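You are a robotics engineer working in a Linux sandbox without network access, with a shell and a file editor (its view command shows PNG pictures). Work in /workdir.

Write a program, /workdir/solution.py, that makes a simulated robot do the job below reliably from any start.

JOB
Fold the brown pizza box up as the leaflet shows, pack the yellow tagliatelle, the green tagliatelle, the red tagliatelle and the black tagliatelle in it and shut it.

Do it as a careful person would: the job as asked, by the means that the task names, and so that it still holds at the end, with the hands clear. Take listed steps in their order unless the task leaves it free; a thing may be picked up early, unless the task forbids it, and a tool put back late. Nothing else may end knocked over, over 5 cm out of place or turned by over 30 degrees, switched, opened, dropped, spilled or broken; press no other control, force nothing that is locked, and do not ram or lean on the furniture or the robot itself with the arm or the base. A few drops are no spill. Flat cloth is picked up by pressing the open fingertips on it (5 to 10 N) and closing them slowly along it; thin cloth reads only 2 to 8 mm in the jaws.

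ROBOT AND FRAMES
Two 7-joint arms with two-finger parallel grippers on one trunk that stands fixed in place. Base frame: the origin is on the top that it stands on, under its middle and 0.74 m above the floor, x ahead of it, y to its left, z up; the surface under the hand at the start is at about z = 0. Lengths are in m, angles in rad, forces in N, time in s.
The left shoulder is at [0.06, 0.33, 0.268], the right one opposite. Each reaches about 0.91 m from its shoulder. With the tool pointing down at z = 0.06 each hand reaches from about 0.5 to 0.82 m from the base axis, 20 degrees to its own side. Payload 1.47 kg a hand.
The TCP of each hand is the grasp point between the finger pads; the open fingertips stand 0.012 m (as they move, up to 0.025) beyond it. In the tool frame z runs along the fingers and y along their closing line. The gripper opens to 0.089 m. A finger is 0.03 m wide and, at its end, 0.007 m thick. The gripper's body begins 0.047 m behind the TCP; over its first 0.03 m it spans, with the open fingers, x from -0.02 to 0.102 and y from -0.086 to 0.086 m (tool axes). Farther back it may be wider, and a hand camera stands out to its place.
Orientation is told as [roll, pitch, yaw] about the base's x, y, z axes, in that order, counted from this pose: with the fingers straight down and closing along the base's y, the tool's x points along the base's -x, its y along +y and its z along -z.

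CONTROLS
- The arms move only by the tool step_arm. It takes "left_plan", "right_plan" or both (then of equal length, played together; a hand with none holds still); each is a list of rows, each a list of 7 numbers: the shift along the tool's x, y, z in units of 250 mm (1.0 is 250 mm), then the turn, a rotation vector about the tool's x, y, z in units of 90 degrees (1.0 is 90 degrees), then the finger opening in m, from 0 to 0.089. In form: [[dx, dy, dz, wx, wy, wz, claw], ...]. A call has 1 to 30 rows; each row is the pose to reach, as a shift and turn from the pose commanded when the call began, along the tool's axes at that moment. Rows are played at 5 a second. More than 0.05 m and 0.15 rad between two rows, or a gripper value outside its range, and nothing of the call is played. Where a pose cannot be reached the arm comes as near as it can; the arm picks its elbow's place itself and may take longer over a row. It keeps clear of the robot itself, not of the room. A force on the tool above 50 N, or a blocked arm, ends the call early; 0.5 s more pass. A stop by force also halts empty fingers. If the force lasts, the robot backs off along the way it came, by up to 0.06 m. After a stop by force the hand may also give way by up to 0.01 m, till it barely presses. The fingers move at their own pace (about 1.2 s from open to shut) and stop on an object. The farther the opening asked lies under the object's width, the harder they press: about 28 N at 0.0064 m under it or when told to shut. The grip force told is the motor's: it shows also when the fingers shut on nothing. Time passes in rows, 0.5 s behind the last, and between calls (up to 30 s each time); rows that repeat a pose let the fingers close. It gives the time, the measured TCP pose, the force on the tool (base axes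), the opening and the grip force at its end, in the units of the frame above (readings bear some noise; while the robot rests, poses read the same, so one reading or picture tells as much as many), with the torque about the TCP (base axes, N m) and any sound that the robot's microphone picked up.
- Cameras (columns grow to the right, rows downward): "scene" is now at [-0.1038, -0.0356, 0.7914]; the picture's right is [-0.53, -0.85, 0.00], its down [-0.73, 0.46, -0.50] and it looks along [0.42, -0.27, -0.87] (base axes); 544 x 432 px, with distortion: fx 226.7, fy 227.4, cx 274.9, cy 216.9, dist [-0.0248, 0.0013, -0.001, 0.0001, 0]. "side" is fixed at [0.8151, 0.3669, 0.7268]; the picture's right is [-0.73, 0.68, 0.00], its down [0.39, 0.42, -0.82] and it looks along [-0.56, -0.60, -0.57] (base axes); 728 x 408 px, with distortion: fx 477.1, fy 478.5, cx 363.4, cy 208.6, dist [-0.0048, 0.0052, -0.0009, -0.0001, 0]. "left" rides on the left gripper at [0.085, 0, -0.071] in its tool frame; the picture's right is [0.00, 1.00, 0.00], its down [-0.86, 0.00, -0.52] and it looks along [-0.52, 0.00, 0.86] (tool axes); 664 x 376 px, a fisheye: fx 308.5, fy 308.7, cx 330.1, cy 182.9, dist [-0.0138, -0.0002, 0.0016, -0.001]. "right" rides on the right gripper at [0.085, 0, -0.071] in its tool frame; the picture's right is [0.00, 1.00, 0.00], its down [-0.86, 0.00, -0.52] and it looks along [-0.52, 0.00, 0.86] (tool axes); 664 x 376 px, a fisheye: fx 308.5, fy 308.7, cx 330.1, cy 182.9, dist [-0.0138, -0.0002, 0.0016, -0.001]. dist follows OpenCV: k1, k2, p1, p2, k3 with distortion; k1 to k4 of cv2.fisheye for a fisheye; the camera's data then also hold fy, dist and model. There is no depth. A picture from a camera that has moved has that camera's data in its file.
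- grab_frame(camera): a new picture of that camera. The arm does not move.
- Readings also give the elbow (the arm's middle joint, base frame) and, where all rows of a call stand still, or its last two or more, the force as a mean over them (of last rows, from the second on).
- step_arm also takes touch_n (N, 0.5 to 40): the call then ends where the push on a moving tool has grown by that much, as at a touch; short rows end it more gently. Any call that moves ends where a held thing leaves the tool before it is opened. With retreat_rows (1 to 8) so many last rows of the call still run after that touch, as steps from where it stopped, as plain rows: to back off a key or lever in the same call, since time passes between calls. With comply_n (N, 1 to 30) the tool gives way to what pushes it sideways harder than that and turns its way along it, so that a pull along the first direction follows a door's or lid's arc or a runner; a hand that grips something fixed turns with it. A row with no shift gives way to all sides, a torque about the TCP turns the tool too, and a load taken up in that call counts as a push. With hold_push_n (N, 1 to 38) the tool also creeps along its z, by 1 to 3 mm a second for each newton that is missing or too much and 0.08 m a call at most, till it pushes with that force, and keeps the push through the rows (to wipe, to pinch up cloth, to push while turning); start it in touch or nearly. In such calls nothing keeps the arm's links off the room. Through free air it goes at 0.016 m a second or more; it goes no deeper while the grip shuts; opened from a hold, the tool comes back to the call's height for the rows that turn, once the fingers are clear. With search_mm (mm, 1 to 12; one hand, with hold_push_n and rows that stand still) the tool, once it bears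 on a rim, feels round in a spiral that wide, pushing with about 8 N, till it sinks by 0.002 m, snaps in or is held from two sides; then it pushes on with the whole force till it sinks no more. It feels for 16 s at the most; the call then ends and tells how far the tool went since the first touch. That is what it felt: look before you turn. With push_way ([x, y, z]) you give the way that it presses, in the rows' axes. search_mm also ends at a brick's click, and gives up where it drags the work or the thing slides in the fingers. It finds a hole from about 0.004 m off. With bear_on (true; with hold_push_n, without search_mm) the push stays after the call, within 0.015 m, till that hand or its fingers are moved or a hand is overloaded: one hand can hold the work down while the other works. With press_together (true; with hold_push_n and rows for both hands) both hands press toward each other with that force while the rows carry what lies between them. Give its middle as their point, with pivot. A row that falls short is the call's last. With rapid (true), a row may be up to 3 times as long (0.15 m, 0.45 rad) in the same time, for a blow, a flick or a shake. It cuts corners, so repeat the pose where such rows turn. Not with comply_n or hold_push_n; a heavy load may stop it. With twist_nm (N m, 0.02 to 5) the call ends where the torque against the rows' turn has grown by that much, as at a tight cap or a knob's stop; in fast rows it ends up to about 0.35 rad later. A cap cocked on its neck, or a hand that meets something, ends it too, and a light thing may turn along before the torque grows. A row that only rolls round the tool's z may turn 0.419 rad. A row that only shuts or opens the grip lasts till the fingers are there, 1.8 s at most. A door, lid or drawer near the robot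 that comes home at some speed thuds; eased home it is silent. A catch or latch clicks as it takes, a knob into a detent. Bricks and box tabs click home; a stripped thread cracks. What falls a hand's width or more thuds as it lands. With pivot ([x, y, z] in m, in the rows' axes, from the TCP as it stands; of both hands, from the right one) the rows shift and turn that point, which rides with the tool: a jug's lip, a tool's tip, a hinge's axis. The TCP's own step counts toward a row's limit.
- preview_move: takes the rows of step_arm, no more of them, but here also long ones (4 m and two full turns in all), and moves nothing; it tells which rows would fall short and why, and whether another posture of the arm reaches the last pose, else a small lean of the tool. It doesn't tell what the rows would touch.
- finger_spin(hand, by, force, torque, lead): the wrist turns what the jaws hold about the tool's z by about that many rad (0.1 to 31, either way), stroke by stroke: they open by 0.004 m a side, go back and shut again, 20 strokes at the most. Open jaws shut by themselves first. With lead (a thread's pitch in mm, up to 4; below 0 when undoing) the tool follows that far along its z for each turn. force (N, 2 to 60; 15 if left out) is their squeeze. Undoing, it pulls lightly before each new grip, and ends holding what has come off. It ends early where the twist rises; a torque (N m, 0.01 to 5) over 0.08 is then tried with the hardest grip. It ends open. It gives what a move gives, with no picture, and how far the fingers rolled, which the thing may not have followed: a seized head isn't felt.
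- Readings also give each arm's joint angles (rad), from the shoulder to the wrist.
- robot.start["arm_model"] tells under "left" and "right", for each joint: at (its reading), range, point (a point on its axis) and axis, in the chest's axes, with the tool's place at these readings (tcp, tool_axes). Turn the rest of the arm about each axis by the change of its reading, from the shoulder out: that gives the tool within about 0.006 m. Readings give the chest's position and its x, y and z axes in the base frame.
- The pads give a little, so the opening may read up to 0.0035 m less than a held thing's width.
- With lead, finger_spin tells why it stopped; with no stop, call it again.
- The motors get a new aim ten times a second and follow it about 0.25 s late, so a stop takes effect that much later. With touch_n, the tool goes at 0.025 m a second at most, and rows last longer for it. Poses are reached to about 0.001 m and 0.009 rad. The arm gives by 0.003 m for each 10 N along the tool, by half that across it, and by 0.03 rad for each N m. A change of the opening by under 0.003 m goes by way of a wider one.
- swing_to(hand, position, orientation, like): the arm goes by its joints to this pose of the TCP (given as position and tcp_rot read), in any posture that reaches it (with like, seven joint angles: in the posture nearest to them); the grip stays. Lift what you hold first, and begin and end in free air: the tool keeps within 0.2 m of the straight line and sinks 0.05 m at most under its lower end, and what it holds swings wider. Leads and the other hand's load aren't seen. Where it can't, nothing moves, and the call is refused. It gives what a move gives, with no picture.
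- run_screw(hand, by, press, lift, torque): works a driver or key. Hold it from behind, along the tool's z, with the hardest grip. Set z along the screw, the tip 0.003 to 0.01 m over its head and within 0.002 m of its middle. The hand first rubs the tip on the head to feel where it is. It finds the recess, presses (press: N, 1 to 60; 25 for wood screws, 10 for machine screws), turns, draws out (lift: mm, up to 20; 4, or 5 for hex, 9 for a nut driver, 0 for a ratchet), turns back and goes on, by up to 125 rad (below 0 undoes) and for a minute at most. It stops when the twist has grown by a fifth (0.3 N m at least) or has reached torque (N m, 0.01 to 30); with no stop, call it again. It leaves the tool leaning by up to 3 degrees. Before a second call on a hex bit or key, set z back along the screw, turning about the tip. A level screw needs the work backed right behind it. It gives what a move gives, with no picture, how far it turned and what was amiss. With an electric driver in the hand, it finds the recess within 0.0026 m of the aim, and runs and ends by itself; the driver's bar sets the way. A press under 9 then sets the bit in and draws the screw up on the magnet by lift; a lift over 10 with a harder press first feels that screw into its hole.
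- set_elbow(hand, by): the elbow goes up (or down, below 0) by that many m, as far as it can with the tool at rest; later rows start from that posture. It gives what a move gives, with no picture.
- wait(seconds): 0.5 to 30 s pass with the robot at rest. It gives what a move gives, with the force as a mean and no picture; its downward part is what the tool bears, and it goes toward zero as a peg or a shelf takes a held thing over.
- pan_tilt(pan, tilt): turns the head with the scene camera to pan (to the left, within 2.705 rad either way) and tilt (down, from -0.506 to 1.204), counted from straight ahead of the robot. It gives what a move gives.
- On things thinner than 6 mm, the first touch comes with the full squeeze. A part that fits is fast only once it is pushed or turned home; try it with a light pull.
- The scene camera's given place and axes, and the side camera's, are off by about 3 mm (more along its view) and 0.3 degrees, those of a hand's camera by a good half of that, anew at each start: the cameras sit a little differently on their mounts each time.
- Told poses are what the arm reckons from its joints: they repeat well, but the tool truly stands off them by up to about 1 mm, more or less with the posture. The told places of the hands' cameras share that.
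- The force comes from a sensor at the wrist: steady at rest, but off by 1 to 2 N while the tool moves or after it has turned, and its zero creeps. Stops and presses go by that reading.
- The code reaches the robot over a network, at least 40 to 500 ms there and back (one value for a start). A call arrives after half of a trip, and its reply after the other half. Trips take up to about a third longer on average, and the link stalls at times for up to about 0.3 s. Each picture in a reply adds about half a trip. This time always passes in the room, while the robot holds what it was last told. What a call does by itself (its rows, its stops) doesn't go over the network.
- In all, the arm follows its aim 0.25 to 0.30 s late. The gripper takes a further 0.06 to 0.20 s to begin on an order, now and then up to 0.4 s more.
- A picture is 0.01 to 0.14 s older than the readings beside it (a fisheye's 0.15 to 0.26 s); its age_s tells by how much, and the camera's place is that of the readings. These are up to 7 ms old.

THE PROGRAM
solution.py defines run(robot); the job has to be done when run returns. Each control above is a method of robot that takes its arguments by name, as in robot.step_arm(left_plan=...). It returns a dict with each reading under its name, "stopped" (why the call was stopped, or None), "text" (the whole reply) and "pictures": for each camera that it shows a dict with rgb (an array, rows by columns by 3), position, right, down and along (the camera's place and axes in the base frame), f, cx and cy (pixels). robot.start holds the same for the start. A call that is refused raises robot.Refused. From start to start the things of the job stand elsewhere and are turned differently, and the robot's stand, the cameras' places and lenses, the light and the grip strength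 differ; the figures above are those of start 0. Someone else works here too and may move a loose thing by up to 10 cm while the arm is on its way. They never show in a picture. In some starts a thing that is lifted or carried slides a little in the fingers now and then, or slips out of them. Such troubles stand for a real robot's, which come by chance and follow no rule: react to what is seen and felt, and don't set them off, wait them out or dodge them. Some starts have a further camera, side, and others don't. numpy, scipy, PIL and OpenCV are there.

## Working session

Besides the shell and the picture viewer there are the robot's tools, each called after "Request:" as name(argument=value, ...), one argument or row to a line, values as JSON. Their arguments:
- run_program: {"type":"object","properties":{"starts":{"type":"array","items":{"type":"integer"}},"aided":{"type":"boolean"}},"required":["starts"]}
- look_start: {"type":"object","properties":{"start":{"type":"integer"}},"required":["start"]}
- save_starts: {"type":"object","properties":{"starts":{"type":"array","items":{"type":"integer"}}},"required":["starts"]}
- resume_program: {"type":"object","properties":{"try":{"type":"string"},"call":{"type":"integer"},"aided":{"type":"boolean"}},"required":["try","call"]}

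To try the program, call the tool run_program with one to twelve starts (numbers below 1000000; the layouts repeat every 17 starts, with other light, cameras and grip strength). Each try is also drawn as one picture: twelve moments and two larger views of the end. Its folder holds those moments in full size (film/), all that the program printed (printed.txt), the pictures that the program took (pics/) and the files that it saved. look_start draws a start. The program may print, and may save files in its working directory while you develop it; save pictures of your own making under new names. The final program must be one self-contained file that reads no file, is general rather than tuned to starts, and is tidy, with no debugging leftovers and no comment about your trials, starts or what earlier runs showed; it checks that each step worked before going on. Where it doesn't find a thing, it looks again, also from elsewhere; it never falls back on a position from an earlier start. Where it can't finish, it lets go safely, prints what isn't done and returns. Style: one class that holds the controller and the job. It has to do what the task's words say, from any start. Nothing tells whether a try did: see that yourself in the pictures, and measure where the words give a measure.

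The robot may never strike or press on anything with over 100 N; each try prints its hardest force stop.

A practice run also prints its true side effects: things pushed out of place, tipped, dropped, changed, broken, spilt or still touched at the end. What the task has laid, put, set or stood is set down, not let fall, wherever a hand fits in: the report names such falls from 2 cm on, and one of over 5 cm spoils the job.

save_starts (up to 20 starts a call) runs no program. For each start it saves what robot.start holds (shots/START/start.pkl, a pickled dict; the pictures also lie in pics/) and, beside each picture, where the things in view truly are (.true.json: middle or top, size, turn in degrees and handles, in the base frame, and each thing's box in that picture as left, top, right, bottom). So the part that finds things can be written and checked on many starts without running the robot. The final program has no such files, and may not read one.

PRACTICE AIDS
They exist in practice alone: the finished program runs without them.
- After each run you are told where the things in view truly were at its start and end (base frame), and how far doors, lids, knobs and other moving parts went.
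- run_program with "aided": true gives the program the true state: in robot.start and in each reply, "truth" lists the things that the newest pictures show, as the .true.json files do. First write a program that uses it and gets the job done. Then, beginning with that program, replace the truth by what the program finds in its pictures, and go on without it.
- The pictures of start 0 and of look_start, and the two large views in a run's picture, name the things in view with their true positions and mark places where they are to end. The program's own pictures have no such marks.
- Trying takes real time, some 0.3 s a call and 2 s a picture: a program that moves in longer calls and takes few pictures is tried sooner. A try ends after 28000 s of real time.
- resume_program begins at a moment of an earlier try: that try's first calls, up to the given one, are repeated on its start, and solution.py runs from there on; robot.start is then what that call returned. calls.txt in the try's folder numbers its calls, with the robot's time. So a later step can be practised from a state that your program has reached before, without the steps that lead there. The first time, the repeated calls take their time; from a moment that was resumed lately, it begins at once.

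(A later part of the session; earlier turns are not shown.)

```bash
cd /workdir; cat src/f_see.py
```

```text
    # ---- seeing ----

    def look_from(self, point, hands=HANDS, height=0.5):
        """Holds a hand's camera straight over a point; lists the hand that got there, if any."""
        yaws = np.arange(12) * np.pi / 6
        rots = turn(Z, yaws) @ TOOL_DOWN @ turn(Y, LENS_TILT)
        strokes = [[(np.array([*point[:2], height]) - rot @ LENS, rot, WIDE)] for rot in rots]
        for plan in self.solo_plans(strokes, hands, np.abs(np.sin(yaws)))[:3]:
            if self.arrange(plan.goals, {plan.hand: WIDE}):
                self.trace("lookout", point, plan.hand, plan.stroke, round(plan.cost, 2))
                return [plan.hand]
        return []

    def shot(self, camera, picture=None):
        """A picture, and the pixels in it that the robot doesn't hide."""
        picture = picture or self.robot.grab_frame(camera=camera)["pictures"][camera]
        centres = [self.balls(hand, self.joints(hand), self.pose(hand)[2]) for hand in HANDS]
        radii = [self.arms[hand]["radius"] for hand in HANDS]
        for p, rot, gap in map(self.pose, HANDS):
            centres.append(p + (FINGER_BALLS * [1, gap / 2 + 0.004, 1] + fingertip(gap) * Z) @ rot.T)
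            radii.append(np.full(len(FINGER_BALLS), 0.01))
        for a, b, radius in self.fixed_parts():
            centres.append(np.linspace(a, b, int(np.linalg.norm(np.subtract(b, a)) / radius) + 2))
            radii.append(np.full(len(centres[-1]), radius))
        return camera, picture, uncovered(picture, np.vstack(centres), np.concatenate(radii))

    def view(self, camera, picture, clear):
        return View(camera, picture, layers(picture, self.tints[camera], clear), 1.0 if camera in HANDS else 0.4)

    def views(self, *cameras):
        return [self.view(*self.shot(camera)) for camera in cameras]

    def survey(self):
        """Looks down on the table from several points till everything on it is found."""
        shots = [self.shot(*entry) for entry in self.now["pictures"].items() if entry[0] in CAMERAS]
        self.map_room()
        for hand in HANDS:
            self.shift(hand, max(HEADROOM + 0.05 - self.tip(hand)[2], 0) * Z)
        for count, point in enumerate(LOOKOUTS, 1):
            shots += [self.shot(hand) for hand in self.look_from(point, [("right",), ("left",), HANDS][min(count, 3) - 1])]
            if count >= 4 and self.find_all(shots):
                self.map_room()
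                return
        raise Hitch("the box and the leaflet are not to be seen")

    def find_all(self, shots):
        """Finds the table, the leaflet, the blank, the nests and whatever else lies about."""
        for camera in {shot[0] for shot in shots}:
            self.tints[camera] = table_tint([picture for name, picture, _ in shots if name == camera])
        views = [self.view(*shot) for shot in shots]
        green = sum(lay_out(view, MAP, table=1).area for view in views)
        top = ndimage.binary_opening(green > 0.5 + sum(lay_out(view, MAP, floor=0.5).area for view in views), iterations=3)
        if top.sum() < 1000:
            return False
        parts = ndimage.label(ndimage.binary_dilation(top, iterations=25))[0]
        top &= parts == np.bincount(parts[top]).argmax()
        centre, size, yaw = cv2.minAreaRect(MAP[top][:, :2].astype("f4"))
        yaw = (yaw + 90 * (size[0] > size[1]) + 90) % 180 - 90
        self.table = np.array([*centre, np.radians(yaw), *np.sort(size) / 2 + CELL / 2])
        inside = self.table_margin(MAP) > 0
        sheets = [lay_out(view, MAP, paper=0.6, floor=0.3, table=-1) for view in views]
        leaflet, paper = locate([sheet._replace(area=np.minimum(sheet.area, inside)) for sheet in sheets], leaflet_solids(HOME))
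        sheets = [lay_out(view, MAP, box=1) for view in views]
        open_to = [cover(sheet, leaflet_solids(leaflet)) == 0 for sheet in sheets]
        blank = carried(SLABS, panel_frames(HOME, {}))
        place, card = locate([sheet._replace(area=sheet.area * seen * inside) for sheet, seen in zip(sheets, open_to)], blank)
        self.trace("support", paper, card)
        if min(paper, card) < 30000:
            return False
        other = sum(lay_out(view, MAP, seen=1, table=-1).area * seen for view, seen in zip(views, open_to))
        under = ndimage.binary_dilation(cover(sheets[0], standing(blank, place)))
        loose = ndimage.binary_opening((other > 0.5) & (other > 2 * green) & inside & ~under, np.ones((3, 3)))
        self.leaflet, self.place, self.clutter = leaflet, place, np.maximum(ndimage.distance_transform_edt(~loose) - 0.5, 0) * CELL
        self.fit_box(views)
        for colour in NEST_SPOTS:
            self.find_nest(colour, views)
        loose &= 2 * sum(lay_out(view, MAP, card=1).area for view in views) < other
        for foot in self.nests.values():
            loose &= np.linalg.norm(MAP - foot, axis=-1) > 0.05
        self.odds = MAP[ndimage.binary_opening(loose, np.ones((3, 3)))]
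        return True

    def past_leaflet(self, sheet):
        """Blanks out what the leaflet hides, unless the camera is right beside it."""
        hidden = cover(sheet, leaflet_solids(self.leaflet)) * (sheet.eye[2] > LEAFLET[2])
        return sheet._replace(area=sheet.area * (hidden == 0))

    def seek_nest(self, colour, views):
        """Finds a nest in the views at hand, or else by looking down from one point after another."""
        points = iter([self.nests.get(colour, self.place), self.place, *LOOKOUTS])
        while not self.find_nest(colour, views):
            point = next(points, None)
            if point is None:
                raise Hitch(f"the {colour} tagliatelle is not to be seen")
            views = self.views("scene", *self.look_from(point))

    def look(self, tag, views=()):
        """Brings what is known about the box up to date; gives the views."""
        views = [*views, *self.views("scene", *HANDS)]
        self.fit_box(views)
        return views

    def inspect(self):
        """Takes a thorough look at the box, from either end."""
        views = []
        for depth in (-0.16, 0.2):
            views += self.views(*self.look_from(standing(depth * Y, self.place), height=0.36))
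        return self.look("inspect", views[:-1])

    def find_nest(self, colour, views):
        """Finds a nest by its colour, and by the colour around it whether it stands on the table, the board or the box."""
        def evidence(grid):
            sheets = [self.past_leaflet(lay_out(view, grid, seen=-1, **{colour: 2})) for view in views]
            return [sheet._replace(area=sheet.area * np.clip(4 * unit(sheet.eye - grid)[..., 2] - 1.6, 0, 1).astype("f4"))
                    for sheet in sheets]

        votes = sum(np.maximum(sheet.area, 0.15 * sheet.area) for sheet in evidence(MAP + 0.02 * Z))
        votes = cv2.GaussianBlur(votes, (0, 0), 1.5) - cv2.GaussianBlur(np.maximum(votes, 0), (0, 0), 5)
        votes *= (self.table_margin(MAP) > 0.01) * (leaflet_distance(self.leaflet, MAP) > 0.01)
        if colour in self.nests:
            votes *= 1 + np.exp(-(np.linalg.norm(MAP - self.nests[colour], axis=-1) / 0.1) ** 2)
        foot = MAP.reshape(-1, 3)[votes.argmax()]
        ring = foot + turn(Z, np.arange(24).reshape(4, 6) * np.pi / 12) @ X * 0.036
        card, table = np.sum([view.weight * np.sum(seen_at(view, ring, "card", "table"), (1, 2)) for view in views], 0)
        on_box = any(cv2.pointPolygonTest(outline[:, :2].astype("f4"), foot[:2], False) > 0
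                     for outline in outlines(self.place, self.folds).values() if outline[:, 2].max() < 0.01)
        level = CARD if on_box else BOARD if card > table else 0.0
        sheets = evidence(table_grid(foot, 0.1, 0.001))
        foot, _ = climb(lambda foot: support(sheets, nest_solid(foot)), foot + level * Z, 0.008 * np.eye(3)[:2], 4)
        inside, near = ([support([sheet._replace(area=np.maximum(sheet.area, 0))], solid) for sheet in sheets]
                        for solid in (nest_solid(foot), 1.8 * nest_solid(HOME) + foot))
        self.trace("nest", colour, foot, votes.max(), np.round(inside), np.round(near))
        if sum(inside) < max(1000, 0.7 * sum(near)):
            return False
        self.nests[colour] = foot
        return True

    def box_sheets(self, views):
        """What the views tell about the box around its place. The leaflet's drawings and the board look like card."""
        grid, sheets = table_grid(standing(0.08 * Y, self.place), 0.52, 0.004), []
        corners = np.vstack(list(outlines(self.place, self.folds).values()))
        for view in views:
            area, rims = (cv2.GaussianBlur(layer, (0, 0), 0.8) for layer in seen_at(view, grid, "box", "rim"))
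            sheet = Sheet(view.picture["position"], grid[0, 0, :2], 0.004, area)
            leaflet = ndimage.binary_dilation(cover(sheet, leaflet_solids(self.leaflet)), iterations=2)
            hides = leaflet_distance(self.leaflet, np.linspace(sheet.eye, corners, 40)[:-2]).min() < 0
            trust = view.weight * ~(leaflet & (hides | (area > 0))) * ((area < 0) | (sample(self.clutter, grid) > 0.005))
            sheets.append(sheet._replace(area=trust * np.minimum(area, 0.6 * area), rims=RIM_WEIGHT * trust * rims))
        return sheets

    def guess_box(self, views):
        """Roughly the place and the folds that best explain the views, as one row of numbers."""
        expected = np.r_[self.place, [self.folds[name] for name in FOLDS]]
        doubt, sheets = np.r_[0.01, 0.01, 0.04, np.full(len(FOLDS), 10.0)], self.box_sheets(views)
        hidden = PANELS if self.folds["lid"] > 45 else [name for name in PANELS if "inner wall" in self.done and "front" in name]
        rims = {name: points for name, points in RIMS.items() if name in self.bent and name not in hidden or name == "base"}

        def score(values):
            frames = panel_frames(values[:3], dict(zip(FOLDS, values[3:])))
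            return (support(sheets, carried(SLABS, frames), carried(rims, frames))
                    - PRIOR * np.log1p(np.abs(values - expected) / doubt).sum())

        axes, moves = np.eye(len(expected)), turn(Z, self.place[2]).T
        moves[2] = 4 * (Z + 0.07 * moves[0])
        moves = moves @ axes[:3]

        def guesses(values):
            rows = []
            for guess in FOLD_GUESSES:
                if set(guess) <= self.touched and (len(guess) > 1 or len(self.touched) < 3):
                    rows.append(values.copy())
                    rows[-1][[3 + FOLDS.index(name) for name in guess]] = list(guess.values())
            return sorted(rows, key=score)

        best = max((climb(score, start, 0.024 * moves, 4)[0] for start in [expected, *guesses(expected)[-2:]]), key=score)
        best = max([best, *guesses(best)[-1:]], key=score)
        return climb(score, best, np.vstack([0.004 * moves, 8 * axes[3:][self.loose_folds()]]), 2)[0]

    def loose_folds(self):
        """Tells for each fold whether it has been worked on since it was last known, and stands free."""
        free = self.touched if len(self.touched) < 3 else self.touched & {"front wall", "lid"}
        if "back wall" in self.bent and self.folds["back wall"] < 80:
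            free = free | {"back wall", "lid"}
        return np.array([name in free for name in FOLDS])

    def fit_box(self, views):
        """Fits the box to its outline in the views, and learns on the way how the cameras sit on their mounts."""
        values, loose = self.guess_box(views), self.loose_folds()
        count, jumped = len(values), np.linalg.norm((values[:3] - self.place) * [1, 1, 0.3]) > 0.012
        prior = np.r_[values[:3] if jumped else self.place, values[3:], self.mounts]
        doubt = np.r_[0.004, 0.004, 0.02, np.where(loose, 6.0, [2.5 if name in self.bent else 0.7 for name in FOLDS])]
        stiffness = linalg.block_diag(np.diag(doubt ** -2), np.linalg.inv(self.mount_doubt))
        values = np.r_[values, self.mounts]

        def edges_at(values):
            return carried(EDGES, panel_frames(values[:3], dict(zip(FOLDS, values[3:]))))

        for tolerance in (0.005, 0.003, 0.002, 0.0012, 0.0012):
            edges, nudges = edges_at(values), 0.01 * np.diag(doubt)
            solids = carried(SLABS, panel_frames(values[:3], dict(zip(FOLDS, values[3:]))))
            motion = np.stack([(edges_at(values[:count] + nudge) - edges)[:, 0] / nudge.sum() for nudge in nudges], -1)
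            normal, pull = stiffness.copy(), stiffness @ (prior - values)
            for view in views:
                mount = count + 6 * CAMERAS.index(view.camera) + np.arange(6)
                axes = np.array([view.picture[key] for key in ("right", "down", "along")])
                eye, spin = view.picture["position"] + values[mount[:3]] @ axes, values[mount[3:]] @ axes
                turned = dict(zip(("right", "down", "along"), axes + np.cross(spin, axes)), position=eye)
                chosen, across, offset, pixel = outline_offsets(view._replace(picture={**view.picture, **turned}), solids, edges)
                rows = np.zeros((len(chosen), len(values)))
                rows[:, :count] = np.einsum("nk,nkp->np", across, motion[chosen])
                rows[:, mount] = -np.hstack([across @ axes.T, np.cross(edges[chosen, 0] - eye, across) @ axes.T])
                weight = 1 / (EDGE_NOISE ** 2 + (3 * pixel) ** 2) / (1 + (offset / (tolerance + pixel)) ** 2) ** 2
                normal += rows.T @ (rows * weight[:, None])
                pull += rows.T @ (offset * weight)
            values = values + np.linalg.solve(normal, pull)
        covariance = np.linalg.inv(normal)
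        self.place, self.mounts = values[:3], values[count:]
        self.mount_doubt = covariance[count:, count:] + (MOUNT_DRIFT * np.diag(MOUNT_DOUBT)) ** 2
        self.folds.update(zip(FOLDS, np.where(loose, values[3:count], prior[3:count])))
        return np.sqrt(np.diag(covariance)[:3])
```

```bash
cd /workdir; cat dev/tr.sh; ls runs | tail -12; W=170 dev/tr.sh 060_start68 380 1200 "candidate|nest " | head -150
```

```text
#!/bin/bash
# merged log of a run: dev/tr.sh run from to [grep -v pattern]
cat /workdir/runs/$1/printed.txt /workdir/runs/$1/trace.txt 2>/dev/null | grep -E '^[0-9]+ ' | sort -s -n -k1,1 | awk -v a=${2:-0} -v b=${3:-99999} '$1>=a && $1<=b' | grep -v -E "candidate|leaflet [0-9]{1,3} |nest error|floor |press |lookout|${4:-zzzz}" | cut -c1-${W:-150}
058_start64
059_start64
060_start68
060_start69
060_start70
060_start74
060_start75
060_start76
060_start77
060_start78
060_start79
060_start80
393 STEP lid flap 0.72 left 21 [0.031 0.166 0.03 ]
393  look 25 before lid flap    
422   bent LF=113 F [ 2.  2. -0.]
426  look 26 after LF=66   
426 here left lid wing 3.43
437 slide 0.25 right 1 [  0.23    0.17  -60.915] 1
437  look 27 before slide    
446  look 28 moved RS=90   
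446 here left lid wing 2.38
457 STEP left lid wing 2.38 left 15 [0.057 0.186 0.031]
457  look 29 before left lid wing    
483   bent LLW=155 F [-1.  1.  4.]
487  look 30 after LLW=92   
487 here right lid wing 2.08
498 STEP right lid wing 2.08 left 10 [-0.026  0.185  0.031]
498  look 31 before right lid wing    
525   bent RLW=153 F [ 0. -1.  4.]
529  look 32 after RLW=91   
529 here back wall 0.92
536 STEP back wall 0.92 left 63 [ 0.04  -0.037  0.029]
536  look 33 before back wall    
557   lifted WT=77 IW=102 L=-2 F 
563  look 34 after BW=17   
577 !  look 35 inspect L=-4   
577 here back wall 1.53
587 STEP back wall 1.53 left 61 [0.    0.008 0.028]
587  look 36 before back wall    
608   lifted BW=66 L=-8 RLW=77 LBE=88 F 
616 !  look 37 after BW=19 LBE=80   BAD L 3/-8 RLW 91/77
650 !  look 38 inspect L=-2 RLW=78   BAD RLW 91/78
650 here yellow 0.21
669 pick yellow 0.83 right 0.3
675 grasp 0.0541 13.3 [-0.1 -0.1  0.2]
694 !  look 39 before put    BAD RLW 91/78
699 put 0.4 over -0.4 [-0.2  0.   0.4] 0.0541
701 !  look 40 packed    BAD RLW 91/78
701 here green 0.29
720 pick green 0.66 right 0
726 grasp 0.0547 13.6 [-0.3  0.   0.1]
744 !  look 41 before put    BAD RLW 91/78
750 put 0.53 over 0.0 [0.1 0.3 0.4] 0.0547
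752 !  look 42 packed    BAD RLW 91/78
752 here red 0.81
763 pick red 2.16 right 0.55
768 grasp 0.0541 12.5 [-0.1  0.3  0.5]
780 !  look 43 before put    BAD RLW 91/78
785 put 1.11 over -0.3 [0.3 0.  0.6] 0.0541
788 !  look 44 packed    BAD RLW 91/78
788 here black 0.55
799 pick black 1.31 right -0.3
804 grasp 0.0492 0.1 [ 0.  -0.2  0. ]
806 ! HITCH it slipped out of the fingers
806 !  look 45 packed    BAD RLW 91/78
806 here black 0.49
812 pick black 1.51 right 0.55
818 grasp 0.0547 16.6 [ 0.  -0.1  0.5]
828 !  look 46 before put    BAD RLW 91/78
832 put 0.76 over 1.3 [-0.2 -0.1  0.7] 0.0547
835 !  look 47 packed    BAD RLW 91/78
835 here lid 4.04
846 slide 0.26 right 1 [  0.24    0.16  -52.326] 1
846 !  look 48 before slide    BAD RLW 91/78
854 !  look 49 moved    BAD RLW 91/78
854 here lid 3.1
870 STEP lid 3.1 left 20 [-0.001 -0.103  0.084]
870 !  look 50 before lid    BAD RLW 91/78
883   top L=14 F 
885   stood BW=79 F 
892   swept BW=90 L=37 RBE=90 LBE=90 F 
895   free  F 
896   low BW=88 L=27 F 
902   stop BW=63 L=21 RBE=88 LBE=87 F 
905   tucked  F [ 5.  1. -2.]
908   home  F [ 5.  1. -2.]
911 !  look 51 after BW=60 LF=69 moved [-34.  -15.1  -8.7] ERR [-12.1   3.6 -11.4] BAD L 43/21 RLW 91/78
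911 ! NO ROUTE
911 ! NO ROUTE
911 ! NO ROUTE
911 ! NO ROUTE
944 !  look 52 inspect L=17 moved [  6.8 -11.6  11.3]  BAD BW 35/60 L 25/17 RLW 91/78
944 here None inf
957 slide 0.47 right 1 [  0.26    0.23  -60.416] 5
957 !  look 53 before slide    BAD BW 39/60 RLW 91/78
966 !  look 54 moved    BAD BW 38/60 RLW 91/78
966 here lid 5.17
981 STEP lid 5.17 left 16 [-0.001 -0.103  0.084]
981 !  look 55 before lid    BAD BW 38/60 RLW 91/78
995   top L=24 F 
997   stood BW=73 F 
1004   swept BW=90 L=39 RBE=90 LBE=90 F 
1007   free  F 
1008   low  F 
1013 ! STOP right  ['oulder); short by 0.013 m and 0.017 rad)'] F [ 5.  1. -2.] at [0.171 0.194 0.126] from [-0. -1. -1.] to [-10.  -5. -26.] 
1013 ! HITCH the right arm was stopped
1026 REFUSED left 2 [ 0.637  0.323  0.22   0.616 -0.091  2.21   1.105] [ 0.581 -0.104  0.161  1.809  0.017  1.435  1.05 ] [ 0.319  0.328  0.948  1.759  0.255  1.365 -1.95
1028 REFUSED left 1 [ 0.581  0.105  0.218  1.22  -0.037  1.817  1.08 ] [ 0.581 -0.104  0.161  1.809  0.017  1.435  1.05 ] [ 0.319  0.328  0.948  1.759  0.255  1.365 -1.95
1030 REFUSED left 0 [ 0.562 -0.002  0.209  1.517 -0.012  1.623  1.063] [ 0.581 -0.104  0.161  1.809  0.017  1.435  1.05 ] [ 0.319  0.328  0.948  1.759  0.255  1.365 -1.95
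1030 ! BY ROWS left
1031 ! STOP left  ['other arm; short by 0.011 m and 0.0 rad)'] F [0. 0. 0.] at [0.394 0.012 0.367] from [ -2.   4. -19.] to [ -9.  17. -62.] 
1031 ! NO ROUTE
1044 !  look 56 inspect BW=42 L=20 LF=74 RBE=87 RLW=76 LBE=85 moved [-24.   -9.2  -0.8]  BAD RLW 91/76
1044 here None inf
1052 slide 0.37 right 1 [  0.24    0.16  -51.464] 1
1052 !  look 57 before slide   ERR [ 4.6  1.8 -0.1] BAD RLW 91/76
1060 !  look 58 moved   ERR [4. 1. 0.] BAD RLW 91/76
1060 here lid 5.11
1085 STEP lid 5.11 left 20 [-0.006 -0.102  0.083]
1085 !  look 59 before lid    BAD RLW 91/76
1097   top L=28 F 
1099   stood BW=77 L=30 LBE=88 F 
1105   swept BW=90 L=40 RBE=91 F 
1108   free  F 
1110   low  F 
1116   stop BW=66 L=26 RBE=88 RLW=74 F 
1119   tucked  F [-6.  0.  6.]
1123   home  F [-6.  0.  6.]
1125 !  look 60 after BW=60 LF=76 moved [-16.8 -11.2  -2.4] ERR [ 1.1 -0.2 -1.7] BAD BW 70/60 L 17/26 LF 66/76 RLW 91/74
1125 ! NO ROUTE
1125 ! NO ROUTE
1147 ! NO ROUTE
1156 !  look 61 inspect BW=43 L=21   BAD BW 12/43 L 56/21 LF 66/76 RLW 91/74
1156 here lid 7.14
1167 slide 0.41 right 1 [  0.26    0.17  -51.942] 2
1167 !  look 62 before slide   ERR [4.3 1.5 0.5] BAD BW 20/43 L 48/21 LF 66/76 RLW 91/74
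1175 !  look 63 moved   ERR [3.6 0.3 0.5] BAD BW 31/43 L 34/20 LF 66/76 RLW 91/74
1175 here lid 4.13
1192 STEP lid 4.13 left 16 [ 0.    -0.091  0.085]
1192 !  look 64 before lid    BAD BW 34/43 L 32/21 LF 66/76 RLW 91/74
```

```bash
cd /workdir; cat dev/at.py; cat dev/mont.py; ls runs/060_start68/pics | sed -n '1,3p'; ls runs/060_start68/pics | wc -l; for t in 892 895 896 902 905 908; do python dev/at.py 060_start68 $t; done
```

```text
"""python dev/at.py run time [camera] [n]: the pictures that a try took from that time on."""
import sys,glob,pickle,re,os
run,t=sys.argv[1],float(sys.argv[2]); cam=sys.argv[3] if len(sys.argv)>3 else ''; n=int(sys.argv[4]) if len(sys.argv)>4 else 1
calls=[l.split() for l in open('/workdir/runs/%s/calls.txt'%run) if re.match(r'\d+ ',l)]
times=[float(c[1]) for c in calls if c[3]=='grab_frame']
pics=sorted((p for p in glob.glob('/workdir/runs/%s/pics/*.png'%run) if not os.path.basename(p).startswith('000')),key=lambda p:int(os.path.basename(p).split('_')[0]))
times=times[-len(pics):]
print(' '.join([p for p,tt in zip(pics,times) if tt>=t-0.6 and cam in p][:n]))
import sys,cv2,numpy as np,glob,os
def mont(files,out,cols=2,scale=1.0,rot=False):
    ims=[]
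    for f in files:
        im=cv2.imread(f)
        if rot: im=im[::-1,::-1].copy()
        im=cv2.resize(im,None,fx=scale,fy=scale,interpolation=cv2.INTER_CUBIC if scale>1 else cv2.INTER_AREA)
        cv2.putText(im,os.path.basename(f)[:-4],(5,16),0,0.55,(0,0,255),2); ims.append(im)
    H=max(i.shape[0] for i in ims);W=max(i.shape[1] for i in ims)
    ims=[cv2.copyMakeBorder(i,0,H-i.shape[0],0,W-i.shape[1],0) for i in ims]
    while len(ims)%cols: ims.append(ims[0]*0)
    cv2.imwrite(out,np.vstack([np.hstack(ims[i:i+cols]) for i in range(0,len(ims),cols)]))
if __name__=='__main__':
    mont(sys.argv[3:],'/workdir/pics/m.png',int(sys.argv[1]),float(sys.argv[2]))
000_left.json
000_left.png
000_right.json
658
/workdir/runs/060_start68/pics/615_scene.png
/workdir/runs/060_start68/pics/618_scene.png
/workdir/runs/060_start68/pics/620_scene.png
/workdir/runs/060_start68/pics/625_scene.png
/workdir/runs/060_start68/pics/627_right.png
/workdir/runs/060_start68/pics/629_right.png
```

```bash
cd /workdir; cat dev/aid.py; cat dev/x0.py; cat dev/mk.sh
```

```text
import time,pickle,json
np.set_printoptions(linewidth=200,suppress=True,precision=3)
def short(n): return ''.join(w[0] for w in n.split()).upper()
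class Dev(PizzaBoxJob):
    """Logging and the truth beside the job."""
    verbose=False; record=True; loud=False
    def __init__(s,robot):
        if 'arm_model' not in robot.start: robot.start['arm_model']=ARM_MODEL
        super().__init__(robot)
        s.known={}; s.tfolds=dict(s.folds); s.tplace=None; s.t0=time.time(); s.shots=0; s.fake=type(robot).__name__=='Fake'; s.last={}
        s.digest(robot.start.get('truth',[]))
    def log(s,*a,when=True):
        if not when: return
        if s.fake or s.loud: print('%.0f'%s.now['clock'],*a)
        else: open('trace.txt','a').write(' '.join(map(str,('%.0f !'%s.now['clock'],)+a))+'\n')
    def trace(s,*a):
        if s.verbose: s.log('  ',*a)
        elif not s.fake: open('trace.txt','a').write(' '.join(map(str,('%.0f'%s.now['clock'],)+a))+'\n')
    def digest(s,truth):
        d={t['name']:t for t in truth}; s.known.update(d)
        for k,t in d.items():
            if 'now' in t: s.tfolds[k[16:]]=t['now']
        if 'brown pizza box' in d:
            b=d['brown pizza box']; o=np.array(b['centre'][:2]); yaw=np.radians(b['yaw']); num=den=0
            fr=panel_frames((0,0,0),s.tfolds)
            for k,t in d.items():
                n=k[16:]
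                if 'pivot' in t and n in('lid flap','lid','wall top','back wall','front wall'):
                    R,sh=fr[n]; m=(R@PANELS[n][1]+sh)[:2]; v=np.array(t['pivot'][:2])-o; w=m@m
                    if w>0.005: num+=w*np.clip(wrap(np.arctan2(v[1],v[0])-np.arctan2(m[1],m[0])-yaw),-0.012,0.012); den+=w
            yaw+=num/(den+0.005)
            if s.tplace is not None: yaw=s.tplace[2]+wrap(yaw-s.tplace[2])
            s.tplace=np.array([*o,yaw])
        return d
    def snap(s,cams):
        pics={}; truth=[]
        for c in cams:
            r=s.robot.grab_frame(camera=c); truth+=r.get('truth',[]); pics.update(r.get('pictures',{}))
        s.digest(truth); return pics,truth
    def changes(s):
        out=' '.join('%s=%.0f'%(short(k),v) for k,v in s.tfolds.items() if abs(v-s.last.get(k,0))>1.6)
        s.last.update({k:v for k,v in s.tfolds.items() if abs(v-s.last.get(k,0))>1.6}); return out
    def peek(s,tag,cam):
        if s.fake or 'truth' not in s.robot.start: return
        s.snap((cam,)); s.trace(' ',tag,s.changes(),'F',s.force(cam).round() if cam in HANDS else '')
    def state(s):
        return dict(q={h:s.joints(h).tolist() for h in HANDS},gap={h:s.aim[h][2] for h in HANDS},place=np.array(s.place).tolist(),folds=dict(s.folds),leaflet=np.array(s.leaflet).tolist(),table=np.array(s.table).tolist(),
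                    nests={k:list(v) for k,v in s.nests.items()},tplace=np.array(s.tplace).tolist(),tfolds=dict(s.tfolds),clock=s.now['clock'],known=s.known)
class Seeing(Dev):
    """The real thing; the truth, if there is any, is only logged."""
    def __init__(s,robot):
        super().__init__(robot); s.aided='truth' in robot.start; s.recent=[]; s.errs=[]
    def shot(s,camera,picture=None):
        if picture is None:
            r=s.robot.grab_frame(camera=camera); s.digest(r.get('truth',[])); picture=r['pictures'][camera]
        out=super().shot(camera,picture); s.recent.append((camera,{**picture,'rgb':cv2.imencode('.png',picture['rgb'])[1]},np.packbits(out[2])))
        return out
    def belief(s):
        return pickle.loads(pickle.dumps({k:getattr(s,k) for k in KEEP}))
    def fit_box(s,views):
        before=s.belief(); sd=super().fit_box(views); s.sd=sd*[1000,1000,57.3]; s.before=before; return sd
    def dump(s,tag,n):
        if s.record: pickle.dump(dict(tag=tag,shots=s.recent[-n:],before=s.before,after=s.belief(),now={k:v for k,v in s.now.items() if k not in('pictures','truth')},tplace=s.tplace,tfolds=dict(s.tfolds),known=s.known),open('look%03d.pkl'%s.shots,'wb'))
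        s.recent=s.recent[-3:]; s.shots+=1
        d=(s.place-s.before['place'])*[1000,1000,57.3]; moved='moved %s'%d.round(1) if np.abs(d*[1,1,4]).max()>(6 if tag.startswith('before') else 14) and tag!='survey' else ''
        if s.aided:
            e=np.r_[seen_from(s.tplace,s.place*[1,1,0])[:2]*1000,np.degrees(wrap(s.place[2]-s.tplace[2]))]; s.errs.append(e)
            bad=' '.join('%s %.0f/%.0f'%(short(k),v,s.tfolds[k]) for k,v in s.folds.items() if abs(v-s.tfolds[k])>(20 if 'ear' in k else 8))
            err='ERR %s'%e.round(1) if np.abs(e*[1,1,4]).max()>3.5 else ''; ch=s.changes()
        else:
            bad=err=''; s.tfolds=dict(s.folds); ch=s.changes() if not tag.startswith('before') else ''
        (s.log if bad or err or moved or tag=='inspect' else s.trace)(' look',s.shots-1,tag,ch,moved,err,bad and 'BAD '+bad)
    def survey(s):
        super().survey(); s.dump('survey',len(s.recent))
    def look(s,tag,views=()):
        out=super().look(tag,views); s.dump(tag,len(out)+(tag=='inspect')); return out
    def find_nest(s,colour,views):
        ok=super().find_nest(colour,views); t=s.known.get(colour+' tagliatelle')
        if ok and t:
            e=1000*(s.nests[colour]-[*t['centre'][:2],t['foot_top_z'][0]]); (s.log if np.abs(e).max()>5 else s.trace)('nest error',colour,e.round())
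        s.log('NEST NOT FOUND',colour,when=not ok)
        if s.record and len(views)==1: pickle.dump(dict(colour=colour,shots=s.recent[-1:],before=s.belief(),known=s.known),open('nest%03d_%d.pkl'%(s.shots,s.now['clock']),'wb'))
        return ok
KEEP=('place','folds','leaflet','table','clutter','odds','nests','tints','mounts','mount_doubt','bent','touched','done','tries')
class Aided(Dev):
    """For dry runs: no pictures."""
    def survey(s):
        k=s.known; y=k['leaflet']['yaw']
        s.table=np.array([0.168,-0.037,np.radians(45.6),0.345,0.6] if y>-60 else [0.29,0.17 if k['leaflet']['centre'][1]>0.1 else -0.13,0,0.35,0.6])
        s.leaflet=np.array([*k['leaflet']['centre'][:2],np.radians(y)]); s.map_room(); s.place=s.tplace.copy(); s.odds=np.zeros((0,3))
        s.nests={c:np.array([*k[c+' tagliatelle']['centre'][:2],k[c+' tagliatelle']['foot_top_z'][0]]) for c in NEST_SPOTS}
        d=np.full(MAP.shape[:2],1.0)
        for n,t in k.items():
            if n in('pasta board','crumb tray') or 'tagliatelle' in n:
                l=np.abs(seen_from([*t['centre'][:2],np.radians(t['yaw'])],MAP)[...,:2])-np.array(t['size'][:2])/2
                d=np.minimum(d,np.linalg.norm(np.maximum(l,0),axis=-1))
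        s.clutter=d
    def look(s,tag,views=()): return []
    def views(s,*c): return []
    def find_nest(s,c,views): return True
    def put(s,c,hand,tilt):
        super().put(c,hand,tilt); s.nests[c]=standing(np.array([*NEST_SPOTS[c],CARD]),s.place)
def run(robot):
    j=(Aided if type(robot).__name__=='Fake' else Seeing)(robot); j.run(); print('real',round(time.time()-j.t0),'sim',round(j.now['clock']))
    if getattr(j,'errs',None): print('rms',np.sqrt((np.array(j.errs)**2).mean(0)))
#!/bin/bash
cd /workdir; cat src/*.py dev/model.py dev/aid.py $1 > solution.py; python -c "import ast;ast.parse(open('solution.py').read())"
```

```bash
cd /workdir; P=runs/060_start68/pics; python dev/mont.py 3 0.8 $P/615_scene.png $P/618_scene.png $P/620_scene.png $P/625_scene.png $P/627_right.png $P/629_right.png
```

```text
(no output)
```

View /workdir/pics/m.png

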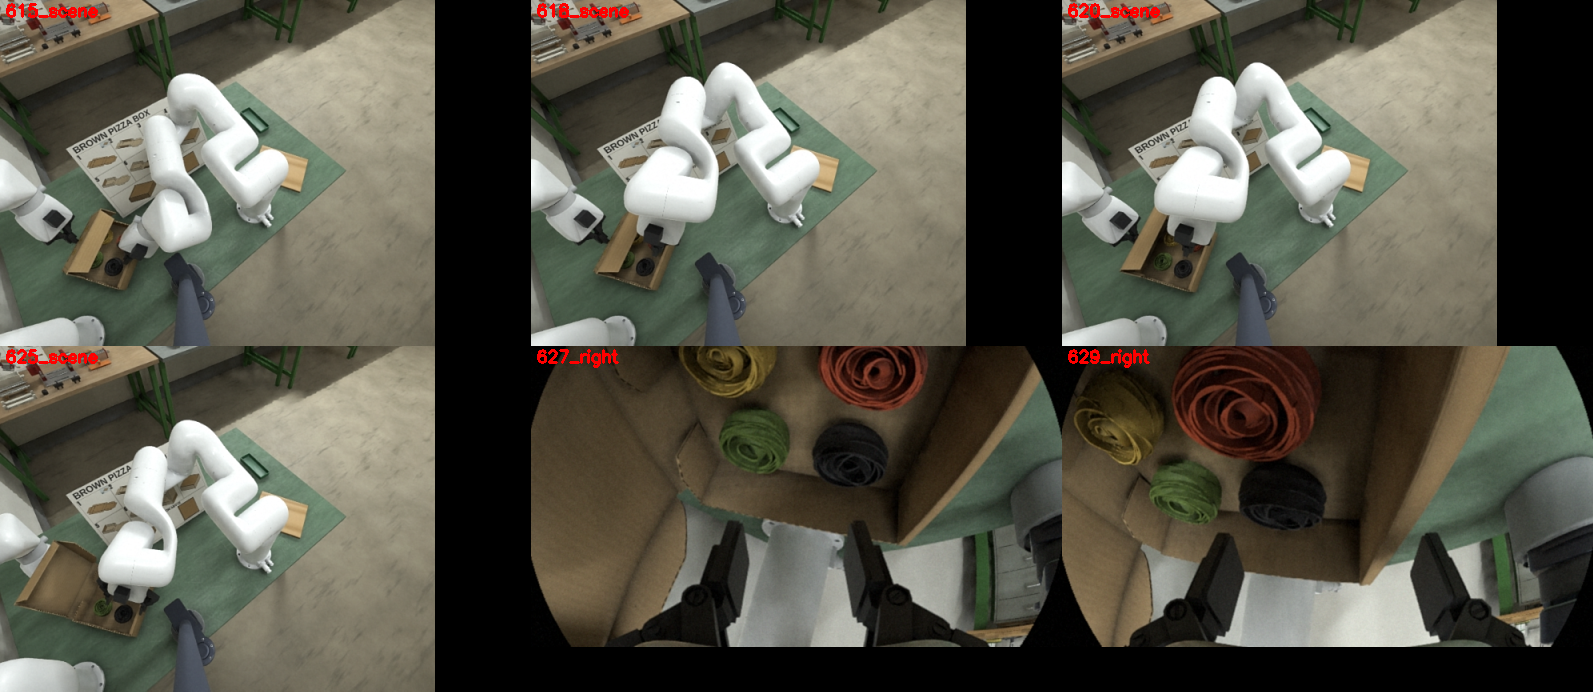

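```bash
cd /workdir; W=170 dev/tr.sh 060_start69 380 800 "candidate|nest " | grep -n -A14 "STEP back wall" | head -60; for r in 70 75 77 78 79 80; do W=170 dev/tr.sh 060_start$r 0 2000 | grep -A4 "STEP back wall"; done
```

```text
44:753 STEP back wall 1.97 left 42 [ 0.032 -0.045  0.031]
45-753  look 35 before back wall    
46-774   lifted L=-18 RBE=89 RLW=92 F 
47-781 !  look 36 after RBE=84 RLW=90   BAD BW 14/0 L 1/-18
48-793 !  look 37 inspect BW=20 L=-8   
49-793 here yellow 1.4
510 STEP back wall 0.92 left 42 [-0.05  -0.036  0.031]
510  look 29 before back wall    
530   lifted L=-11 RBE=88 LBE=88 F 
536 !  look 30 after RBE=82 LBE=86   BAD BW 14/-0 L 4/-11
548 !  look 31 inspect BW=18 L=-3   
--
562 STEP back wall 1.52 right 36 [-0.041  0.001  0.031]
562  look 32 before back wall    
582   lifted BW=76 L=-18 RBE=88 LBE=89 F 
587 !  look 33 after BW=20 RBE=82 LBE=86   BAD L -2/-18
587 here yellow 0.71
545 STEP back wall 1.2 left 63 [-0.04   0.008  0.029]
545  look 33 before back wall    
565   lifted WT=78 BW=62 LBE=87 F 
570  look 34 after BW=16 LBE=81   
584 !  look 35 inspect L=-4   
--
592 STEP back wall 2.15 left 63 [-0.041  0.001  0.031]
592  look 36 before back wall    
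614   lifted BW=67 L=-6 LBE=88 F 
620  look 37 after BW=18 LBE=81   
620 here yellow 0.35
559 STEP back wall 1.5 right 42 [-0.05   0.009  0.031]
559  look 29 before back wall    
581   lifted BW=73 L=-13 RBE=88 LBE=88 F 
588 !  look 30 after BW=20 RBE=83 LBE=83   BAD L -3/-13
588 here yellow 0.75
527 STEP back wall 1.71 left 62 [ 0.009 -0.037  0.031]
527  look 35 before back wall    
546   lifted WT=75 IW=104 L=23 F 
551 !  look 36 after    BAD BW 13/-0 L 3/23
561 !  look 37 inspect BW=10 L=8   
--
574 STEP back wall 2.08 right 36 [-0.009  0.008  0.031]
574  look 38 before back wall    
593   lifted WT=72 IW=107 BW=74 L=-14 RBE=88 LBE=88 F 
599 !  look 39 after BW=21 RBE=83 LBE=79   BAD WT 81/72 L 4/-14
618 !  look 40 inspect L=-5   BAD WT 81/72
498 STEP back wall 1.79 right 42 [-0.05   0.009  0.031]
498  look 29 before back wall    
519   lifted BW=70 L=-12 RBE=88 LBE=88 F 
526 !  look 30 after BW=19 RBE=81 LBE=80   BAD L 1/-12
526 here yellow 0.87
655 STEP back wall 0.92 left 46 [-0.04  -0.037  0.029]
655  look 39 before back wall    
675   lifted L=-12 RBE=88 LBE=88 F 
680 !  look 40 after RBE=86 LBE=83   BAD BW 14/-0 L 4/-12
691 !  look 41 inspect BW=19 L=-3   
```

```bash
cd /workdir; grep -n -E "^[0-9]+ 5(3[6-9]|[45][0-9]|6[0-3])\b" runs/060_start68/calls.txt | cut -c1-200 | head -40; head -5 runs/060_start68/calls.txt
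```

```text
363:363 536.3 s step_arm
364:364 536.5 s grab_frame
365:365 536.8 s grab_frame
366:366 537.1 s grab_frame
367:367 538.6 s step_arm
368:368 539.6 s step_arm
369:369 540.5 s step_arm
370:370 541.4 s step_arm
371:371 542.3 s step_arm
372:372 543.2 s step_arm
373:373 544.1 s step_arm
374:374 545.2 s step_arm
375:375 546.9 s step_arm
376:376 549.6 s step_arm
377:377 557.2 s wait
378:378 557.4 s grab_frame
379:379 559.5 s step_arm
380:380 560.6 s step_arm
381:381 561.5 s step_arm
382:382 563.0 s step_arm
383:383 563.1 s grab_frame
384:384 563.4 s grab_frame
385:385 563.7 s grab_frame
1 1.3 s step_arm
2 2.2 s step_arm
3 4.5 s swing_to
4 4.6 s grab_frame
5 6.7 s swing_to
```

```bash
cd /workdir; W=150 dev/tr.sh 060_start69 793 1200 "pick|grasp|put |packed|REFUSED" | head -50
```

```text
793 !  look 37 inspect BW=20 L=-8   
793 here yellow 1.4
802 nest yellow [ 0.468 -0.358  0.   ] 1.2683272 [3267.] [4170.]
827 nest yellow [ 0.312 -0.288  0.003] 1.3719395 [ 574.    0. 3291.] [ 650.    0. 3555.]
827 here green 0.72
837 nest green [ 0.556 -0.583  0.   ] 1.2752632 [2433.] [2639.]
856 nest green [ 0.244 -0.334  0.003] 1.7320045 [ 858.    0. 2456.] [1153.    0. 2697.]
856 here red 1.42
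862 nest red [ 0.161 -0.486  0.012] 1.2482083 [2808.] [3000.]
881 nest red [ 0.349 -0.353  0.003] 1.5054864 [ 367.    0. 2531.] [ 426.    0. 2784.]
881 here black 1.07
888 nest black [ 0.172 -0.569  0.012] 1.1195589 [2852.] [2909.]
907 nest black [ 0.285 -0.399  0.003] 1.5744399 [ 806.    0. 2587.] [1056.    0. 2665.]
907 here lid 5.82
920 slide 0.37 right 1 [ 0.32  -0.4   22.489] 4
920  look 46 before slide    
929 !  look 47 moved   ERR [ 1.2 -3.7 -0.2] 
929 here lid 2.05
944 STEP lid 2.05 left 21 [-0.006 -0.102  0.083]
944 !  look 48 before lid   ERR [ 0.7 -3.6 -0.1] 
953 ! STOP left stopped in : the force on the tool passed its limit at 50 N (the readings [] F [-0.  1.  2.] at [ 0.17  -0.079  0.044] from [  -1.    
953 ! HITCH the left arm was stopped
965 !  look 49 inspect BW=8 LF=62   
965 here lid 2.51
976 STEP lid 2.51 left 21 [ 0.    -0.091  0.085]
976  look 50 before lid    
990   top  F 
992   stood  F 
1000   swept  F 
1005   free  F 
1007   low  F 
1014   stop  F 
1017   tucked  F [ 0. -0. -0.]
1021   home  F [-0. -0.  0.]
1024  look 51 after    
1034 !  look 52 inspect LF=65   
1034 here lid 2.63
1044 STEP lid 2.63 left 21 [-0.001 -0.103  0.084]
1044  look 53 before lid    
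1057   top WT=86 IW=93 F 
1060   stood  F 
1067   swept  F 
1071   free  F 
1072   low  F 
1080   stop  F 
1083   tucked  F [-0. -0. -1.]
1087   home  F [ 0. -0. -0.]
1090  look 54 after    
1099 !  look 55 inspect    
1099 here lid 2.96
```

```bash
cd /workdir; for r in 70 75 77 78 79 80; do W=170 dev/tr.sh 060_start$r 0 2000 | grep -E "swept|low |stop |tucked|home " | awk '{$1="";printf "%s;",$0}'; echo; done; echo; W=150 dev/tr.sh 060_start76 0 400 "REFUSED|nest " | head -60
```

```text
 nest yellow [ 0.392 -0.49 0. ] 2.737795 [1016. 0. 2815. 0. 2324. 2044. 1857. 1434.] [1035. 0. 2860. 0. 2359. 2050. 1863. 1573.]; here yellow 0.71; pick yellow 0.93 right 0; nest yellow [ 0.392 -0.489 0. ] 1.2673475 [2888.] [2928.]; nest yellow [0.359 0.062 0.003] 2.7923 [ 983. 2141. 2985.] [1053. 2540. 3123.]; swept BW=90 L=43 LBE=90 F; low L=53 F; stop L=71 F; tucked BW=86 L=77 LF=102 F [-2. -2. 0.]; home BW=88 L=94 LF=86 F [-0. 0. 1.];
 nest yellow [ 0.472 -0.534 0. ] 2.454832 [ 616. 1236. 1705. 802. 2417. 1764. 408. 2395.] [ 645. 1245. 1723. 816. 2428. 1803. 456. 2419.]; here yellow 0.35; pick yellow 0.87 right 0.3; nest yellow [ 0.473 -0.536 0. ] 1.2728012 [2690.] [2833.]; nest yellow [0.231 0.067 0.003] 1.6486076 [ 112. 970. 2733.] [ 112. 1087. 3092.]; swept BW=90 L=45 LBE=90 F; low L=55 F; stop L=72 F; tucked BW=86 L=77 LF=103 F [-2. -2. 0.]; home BW=88 L=94 LF=86 F [0. 0. 1.];
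 nest yellow [ 0.385 -0.501 0. ] 2.4408898 [1049. 39. 2863. 0. 2207. 1989. 2557. 0.] [1085. 53. 2869. 0. 2298. 2031. 2558. 0.]; here yellow 0.75; pick yellow 1.29 right -0.3; nest yellow [ 0.386 -0.499 0. ] 1.3034134 [3264.] [3338.]; nest yellow [ 0.254 -0.098 0.003] 2.179498 [ 0. 2752. 3334.] [ 0. 2968. 3733.]; swept BW=90 L=40 F; low L=50 F; stop L=72 F; tucked BW=86 L=77 LF=101 F [ 0. -4. -0.]; home BW=88 L=94 LF=86 F [-1. -1. 0.];
 nest yellow [ 0.481 -0.532 0. ] 1.6019287 [ 240. 1119. 729. 0. 2377. 464. 0. 2274.] [ 240. 1143. 806. 0. 2379. 493. 0. 2287.]; here yellow 0.37; pick yellow 0.67 right 0; nest yellow [ 0.484 -0.533 0. ] 1.2633379 [2819.] [2875.]; nest yellow [ 0.29 -0.079 0.003] 2.2502897 [ 0. 1999. 3030.] [ 0. 2166. 3316.]; swept BW=90 L=44 LBE=90 F; low L=55 F; stop L=72 F; tucked BW=86 L=77 LF=100 F [ 1. -3. 1.]; home BW=88 L=94 LF=86 F [ 1. -0. 1.];
 nest yellow [ 0.437 -0.371 0. ] 2.1633408 [ 939. 467. 1349. 896. 2402. 714. 0. 2242.] [ 947. 508. 1378. 995. 2412. 741. 0. 2279.]; here yellow 0.87; pick yellow 1.39 right -0.3; nest yellow [ 0.437 -0.369 0. ] 1.3140203 [3184.] [3299.]; nest yellow [ 0.492 -0.386 0. ] 1.5264279 [ 991. 0. 3231.] [ 991. 0. 3295.]; here yellow 0.78; pick yellow 1.07 right -0.3; nest yellow [ 0.49 -0.387 0. ] 1.2747482 [3180.] [3252.]; nest yellow [ 0.263 -0.098 0.003] 2.8002524 [ 913. 3357. 3159.] [ 949. 3566. 3612.]; swept BW=83 L=58 RBE=89 LBE=89 F; low BW=89 F; stop L=72 F; tucked BW=86 L=77 LF=100 F [-0. -3. 0.]; home BW=88 L=94 LF=86 F [0. 1. 1.];
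 nest yellow [ 0.459 -0.459 0. ] 2.2279918 [1082. 0. 1819. 830. 2147. 1112. 0. 2154.] [1096. 0. 1958. 890. 2391. 1154. 0. 2276.]; here yellow 0.22; pick yellow 0.56 right 0; nest yellow [ 0.456 -0.456 0. ] 1.2766382 [2849.] [2871.]; nest yellow [0.268 0.121 0.003] 2.6048152 [ 0. 2752. 2971.] [ 0. 3025. 3227.]; swept BW=90 L=45 F; low L=54 F; stop L=72 F; tucked BW=86 L=77 LF=100 F [ 0. -2. 1.]; home BW=89 L=93 LF=87 F [ 0. -0. 2.];

16 support 510795.6753047133 480281.721884371
16  look 0 survey    
16 here None inf
45 drag 0.75 left [ 0.04  -0.12  -2.229]
45  look 1 before drag    
60  look 2 moved    
60 here right side 1.23
84 STEP right side 1.23 left 18 [-0.116 -0.024  0.031]
84  look 3 before right side    
109 ! STOP left stopped in d): the force on the tool passed its limit at 50 N (the readin [] F [1. 1. 0.] at [ 0.139 -0.165  0.039] from [-63.   6.  3
109 ! HITCH the left arm was stopped
118 !  look 4 inspect RS=40 RFE=-4 LS=-4 moved [-24.6  10.5   2.9]  
118 here right side 2.01
129 STEP right side 2.01 left 18 [-0.116 -0.024  0.031]
129  look 5 before right side    
145 ! STOP left stopped in d): the force on the tool passed its limit at 50 N (the readin [] F [3. 0. 0.] at [ 0.119 -0.15   0.042] from [-63.   2.  3
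145 ! HITCH the left arm was stopped
165 !  look 6 inspect    
165 here right side 2.47
184 STEP right side 2.47 left 30 [-0.116  0.     0.03 ]
184  look 7 before right side    
207   bent RS=97 RFE=-24 LS=-11 F [32. -1. 10.]
212  look 8 after RS=57 RFE=-8 LS=-5   
228 !  look 9 inspect    
228 here right side 2.24
245 STEP right side 2.24 left 30 [-0.116  0.     0.03 ]
245  look 10 before right side    
261 ! STOP left stopped in d): the force on the tool passed its limit at 51 N (the readin [] F [0. 0. 0.] at [ 0.106 -0.115  0.041] from [-67.   1.  3
261 ! HITCH the left arm was stopped
278 !  look 11 inspect  moved [-18.4   3.5   0.9]  
278 here right side 2.36
297 STEP right side 2.36 left 18 [-0.116  0.     0.03 ]
297  look 12 before right side    
320   bent RS=79 RFE=-28 F [25. -5. 12.]
326  look 13 after RS=57 RFE=-10   
343 !  look 14 inspect    
343 here right side 2.88
361 STEP right side 2.88 left 21 [-0.115 -0.031  0.03 ]
361 !  look 15 before right side    BAD RS 125/57
385   bent RS=80 RFE=-18 F [29.  1. 18.]
391 !  look 16 after RS=56 RFE=-10   BAD RS 104/56
391 here left side 3.94
```

```bash
cd /workdir; W=150 dev/tr.sh 060_start74 0 600 "REFUSED|nest " | head -60
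```

```text
13 support 323200.43890327273 538557.8171580108
13  look 0 survey    
13 here right side 2.35
29 STEP right side 2.35 left 30 [-0.108  0.03   0.027]
29  look 1 before right side    
57   bent RS=148 RFE=-28 RBE=-28 F [ 6.  1. 10.]
61  look 2 after RS=87 RFE=-11 RBE=-11   
61 here None inf
79 slide 0.65 right 1 [ 0.23  0.12 -0.96] 3
79 !  look 3 before slide   ERR [0.9 3.7 0.2] 
89  look 4 moved    
89 here left side 1.85
100 STEP left side 1.85 right 33 [0.055 0.031 0.03 ]
100  look 5 before left side    
127   bent LS=149 LFE=-36 LBE=-36 F [-6. -2. 10.]
132  look 6 after LS=88 LFE=-16 LBE=-16   
132 here right back ear 1.24
147 STEP right back ear 1.24 right 0 [-0.061 -0.066  0.031]
147  look 7 before right back ear    
156   bent RS=82 RBE=154 F [-1.  0.  0.]
160  look 8 after RS=78 RBE=81   
160 here right front ear 1.54
174 STEP right front ear 1.54 left 6 [-0.055  0.     0.027]
174  look 9 before right front ear    
183   bent RS=76 RFE=161 F [-1. -0.  0.]
189  look 10 after RS=88 RFE=84   
189 here None inf
189 ! HITCH there is no room to work on the box
210 !  look 11 inspect    
210 here None inf
210 ! HITCH there is no room to work on the box
215 !  look 12 inspect    
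215 here None inf
215 ! HITCH there is no room to work on the box
220 !  look 13 inspect    
220 here None inf
220 ! HITCH there is no room to work on the box
225 !  look 14 inspect    
225 here None inf
225 ! HITCH there is no room to work on the box
230 !  look 15 inspect    
230 here None inf
230 ! HITCH there is no room to work on the box
235 !  look 16 inspect    
235 here None inf
235 ! HITCH there is no room to work on the box
240 !  look 17 inspect    
240 here None inf
240 ! HITCH there is no room to work on the box
245 !  look 18 inspect    
```

```bash
cd /workdir; python dev/mont.py 2 1.0 $(python dev/at.py 060_start76 84 scene) $(python dev/at.py 060_start76 207 left) $(python dev/at.py 060_start76 118 "" 2) ; ls runs/060_start76/film | head -30
```

```text
00_0s.png
01_51s.png
02_74s.png
03_111s.png
04_130s.png
05_176s.png
06_213s.png
07_276s.png
08_320s.png
09_407s.png
10_458s.png
11_489s.png
```

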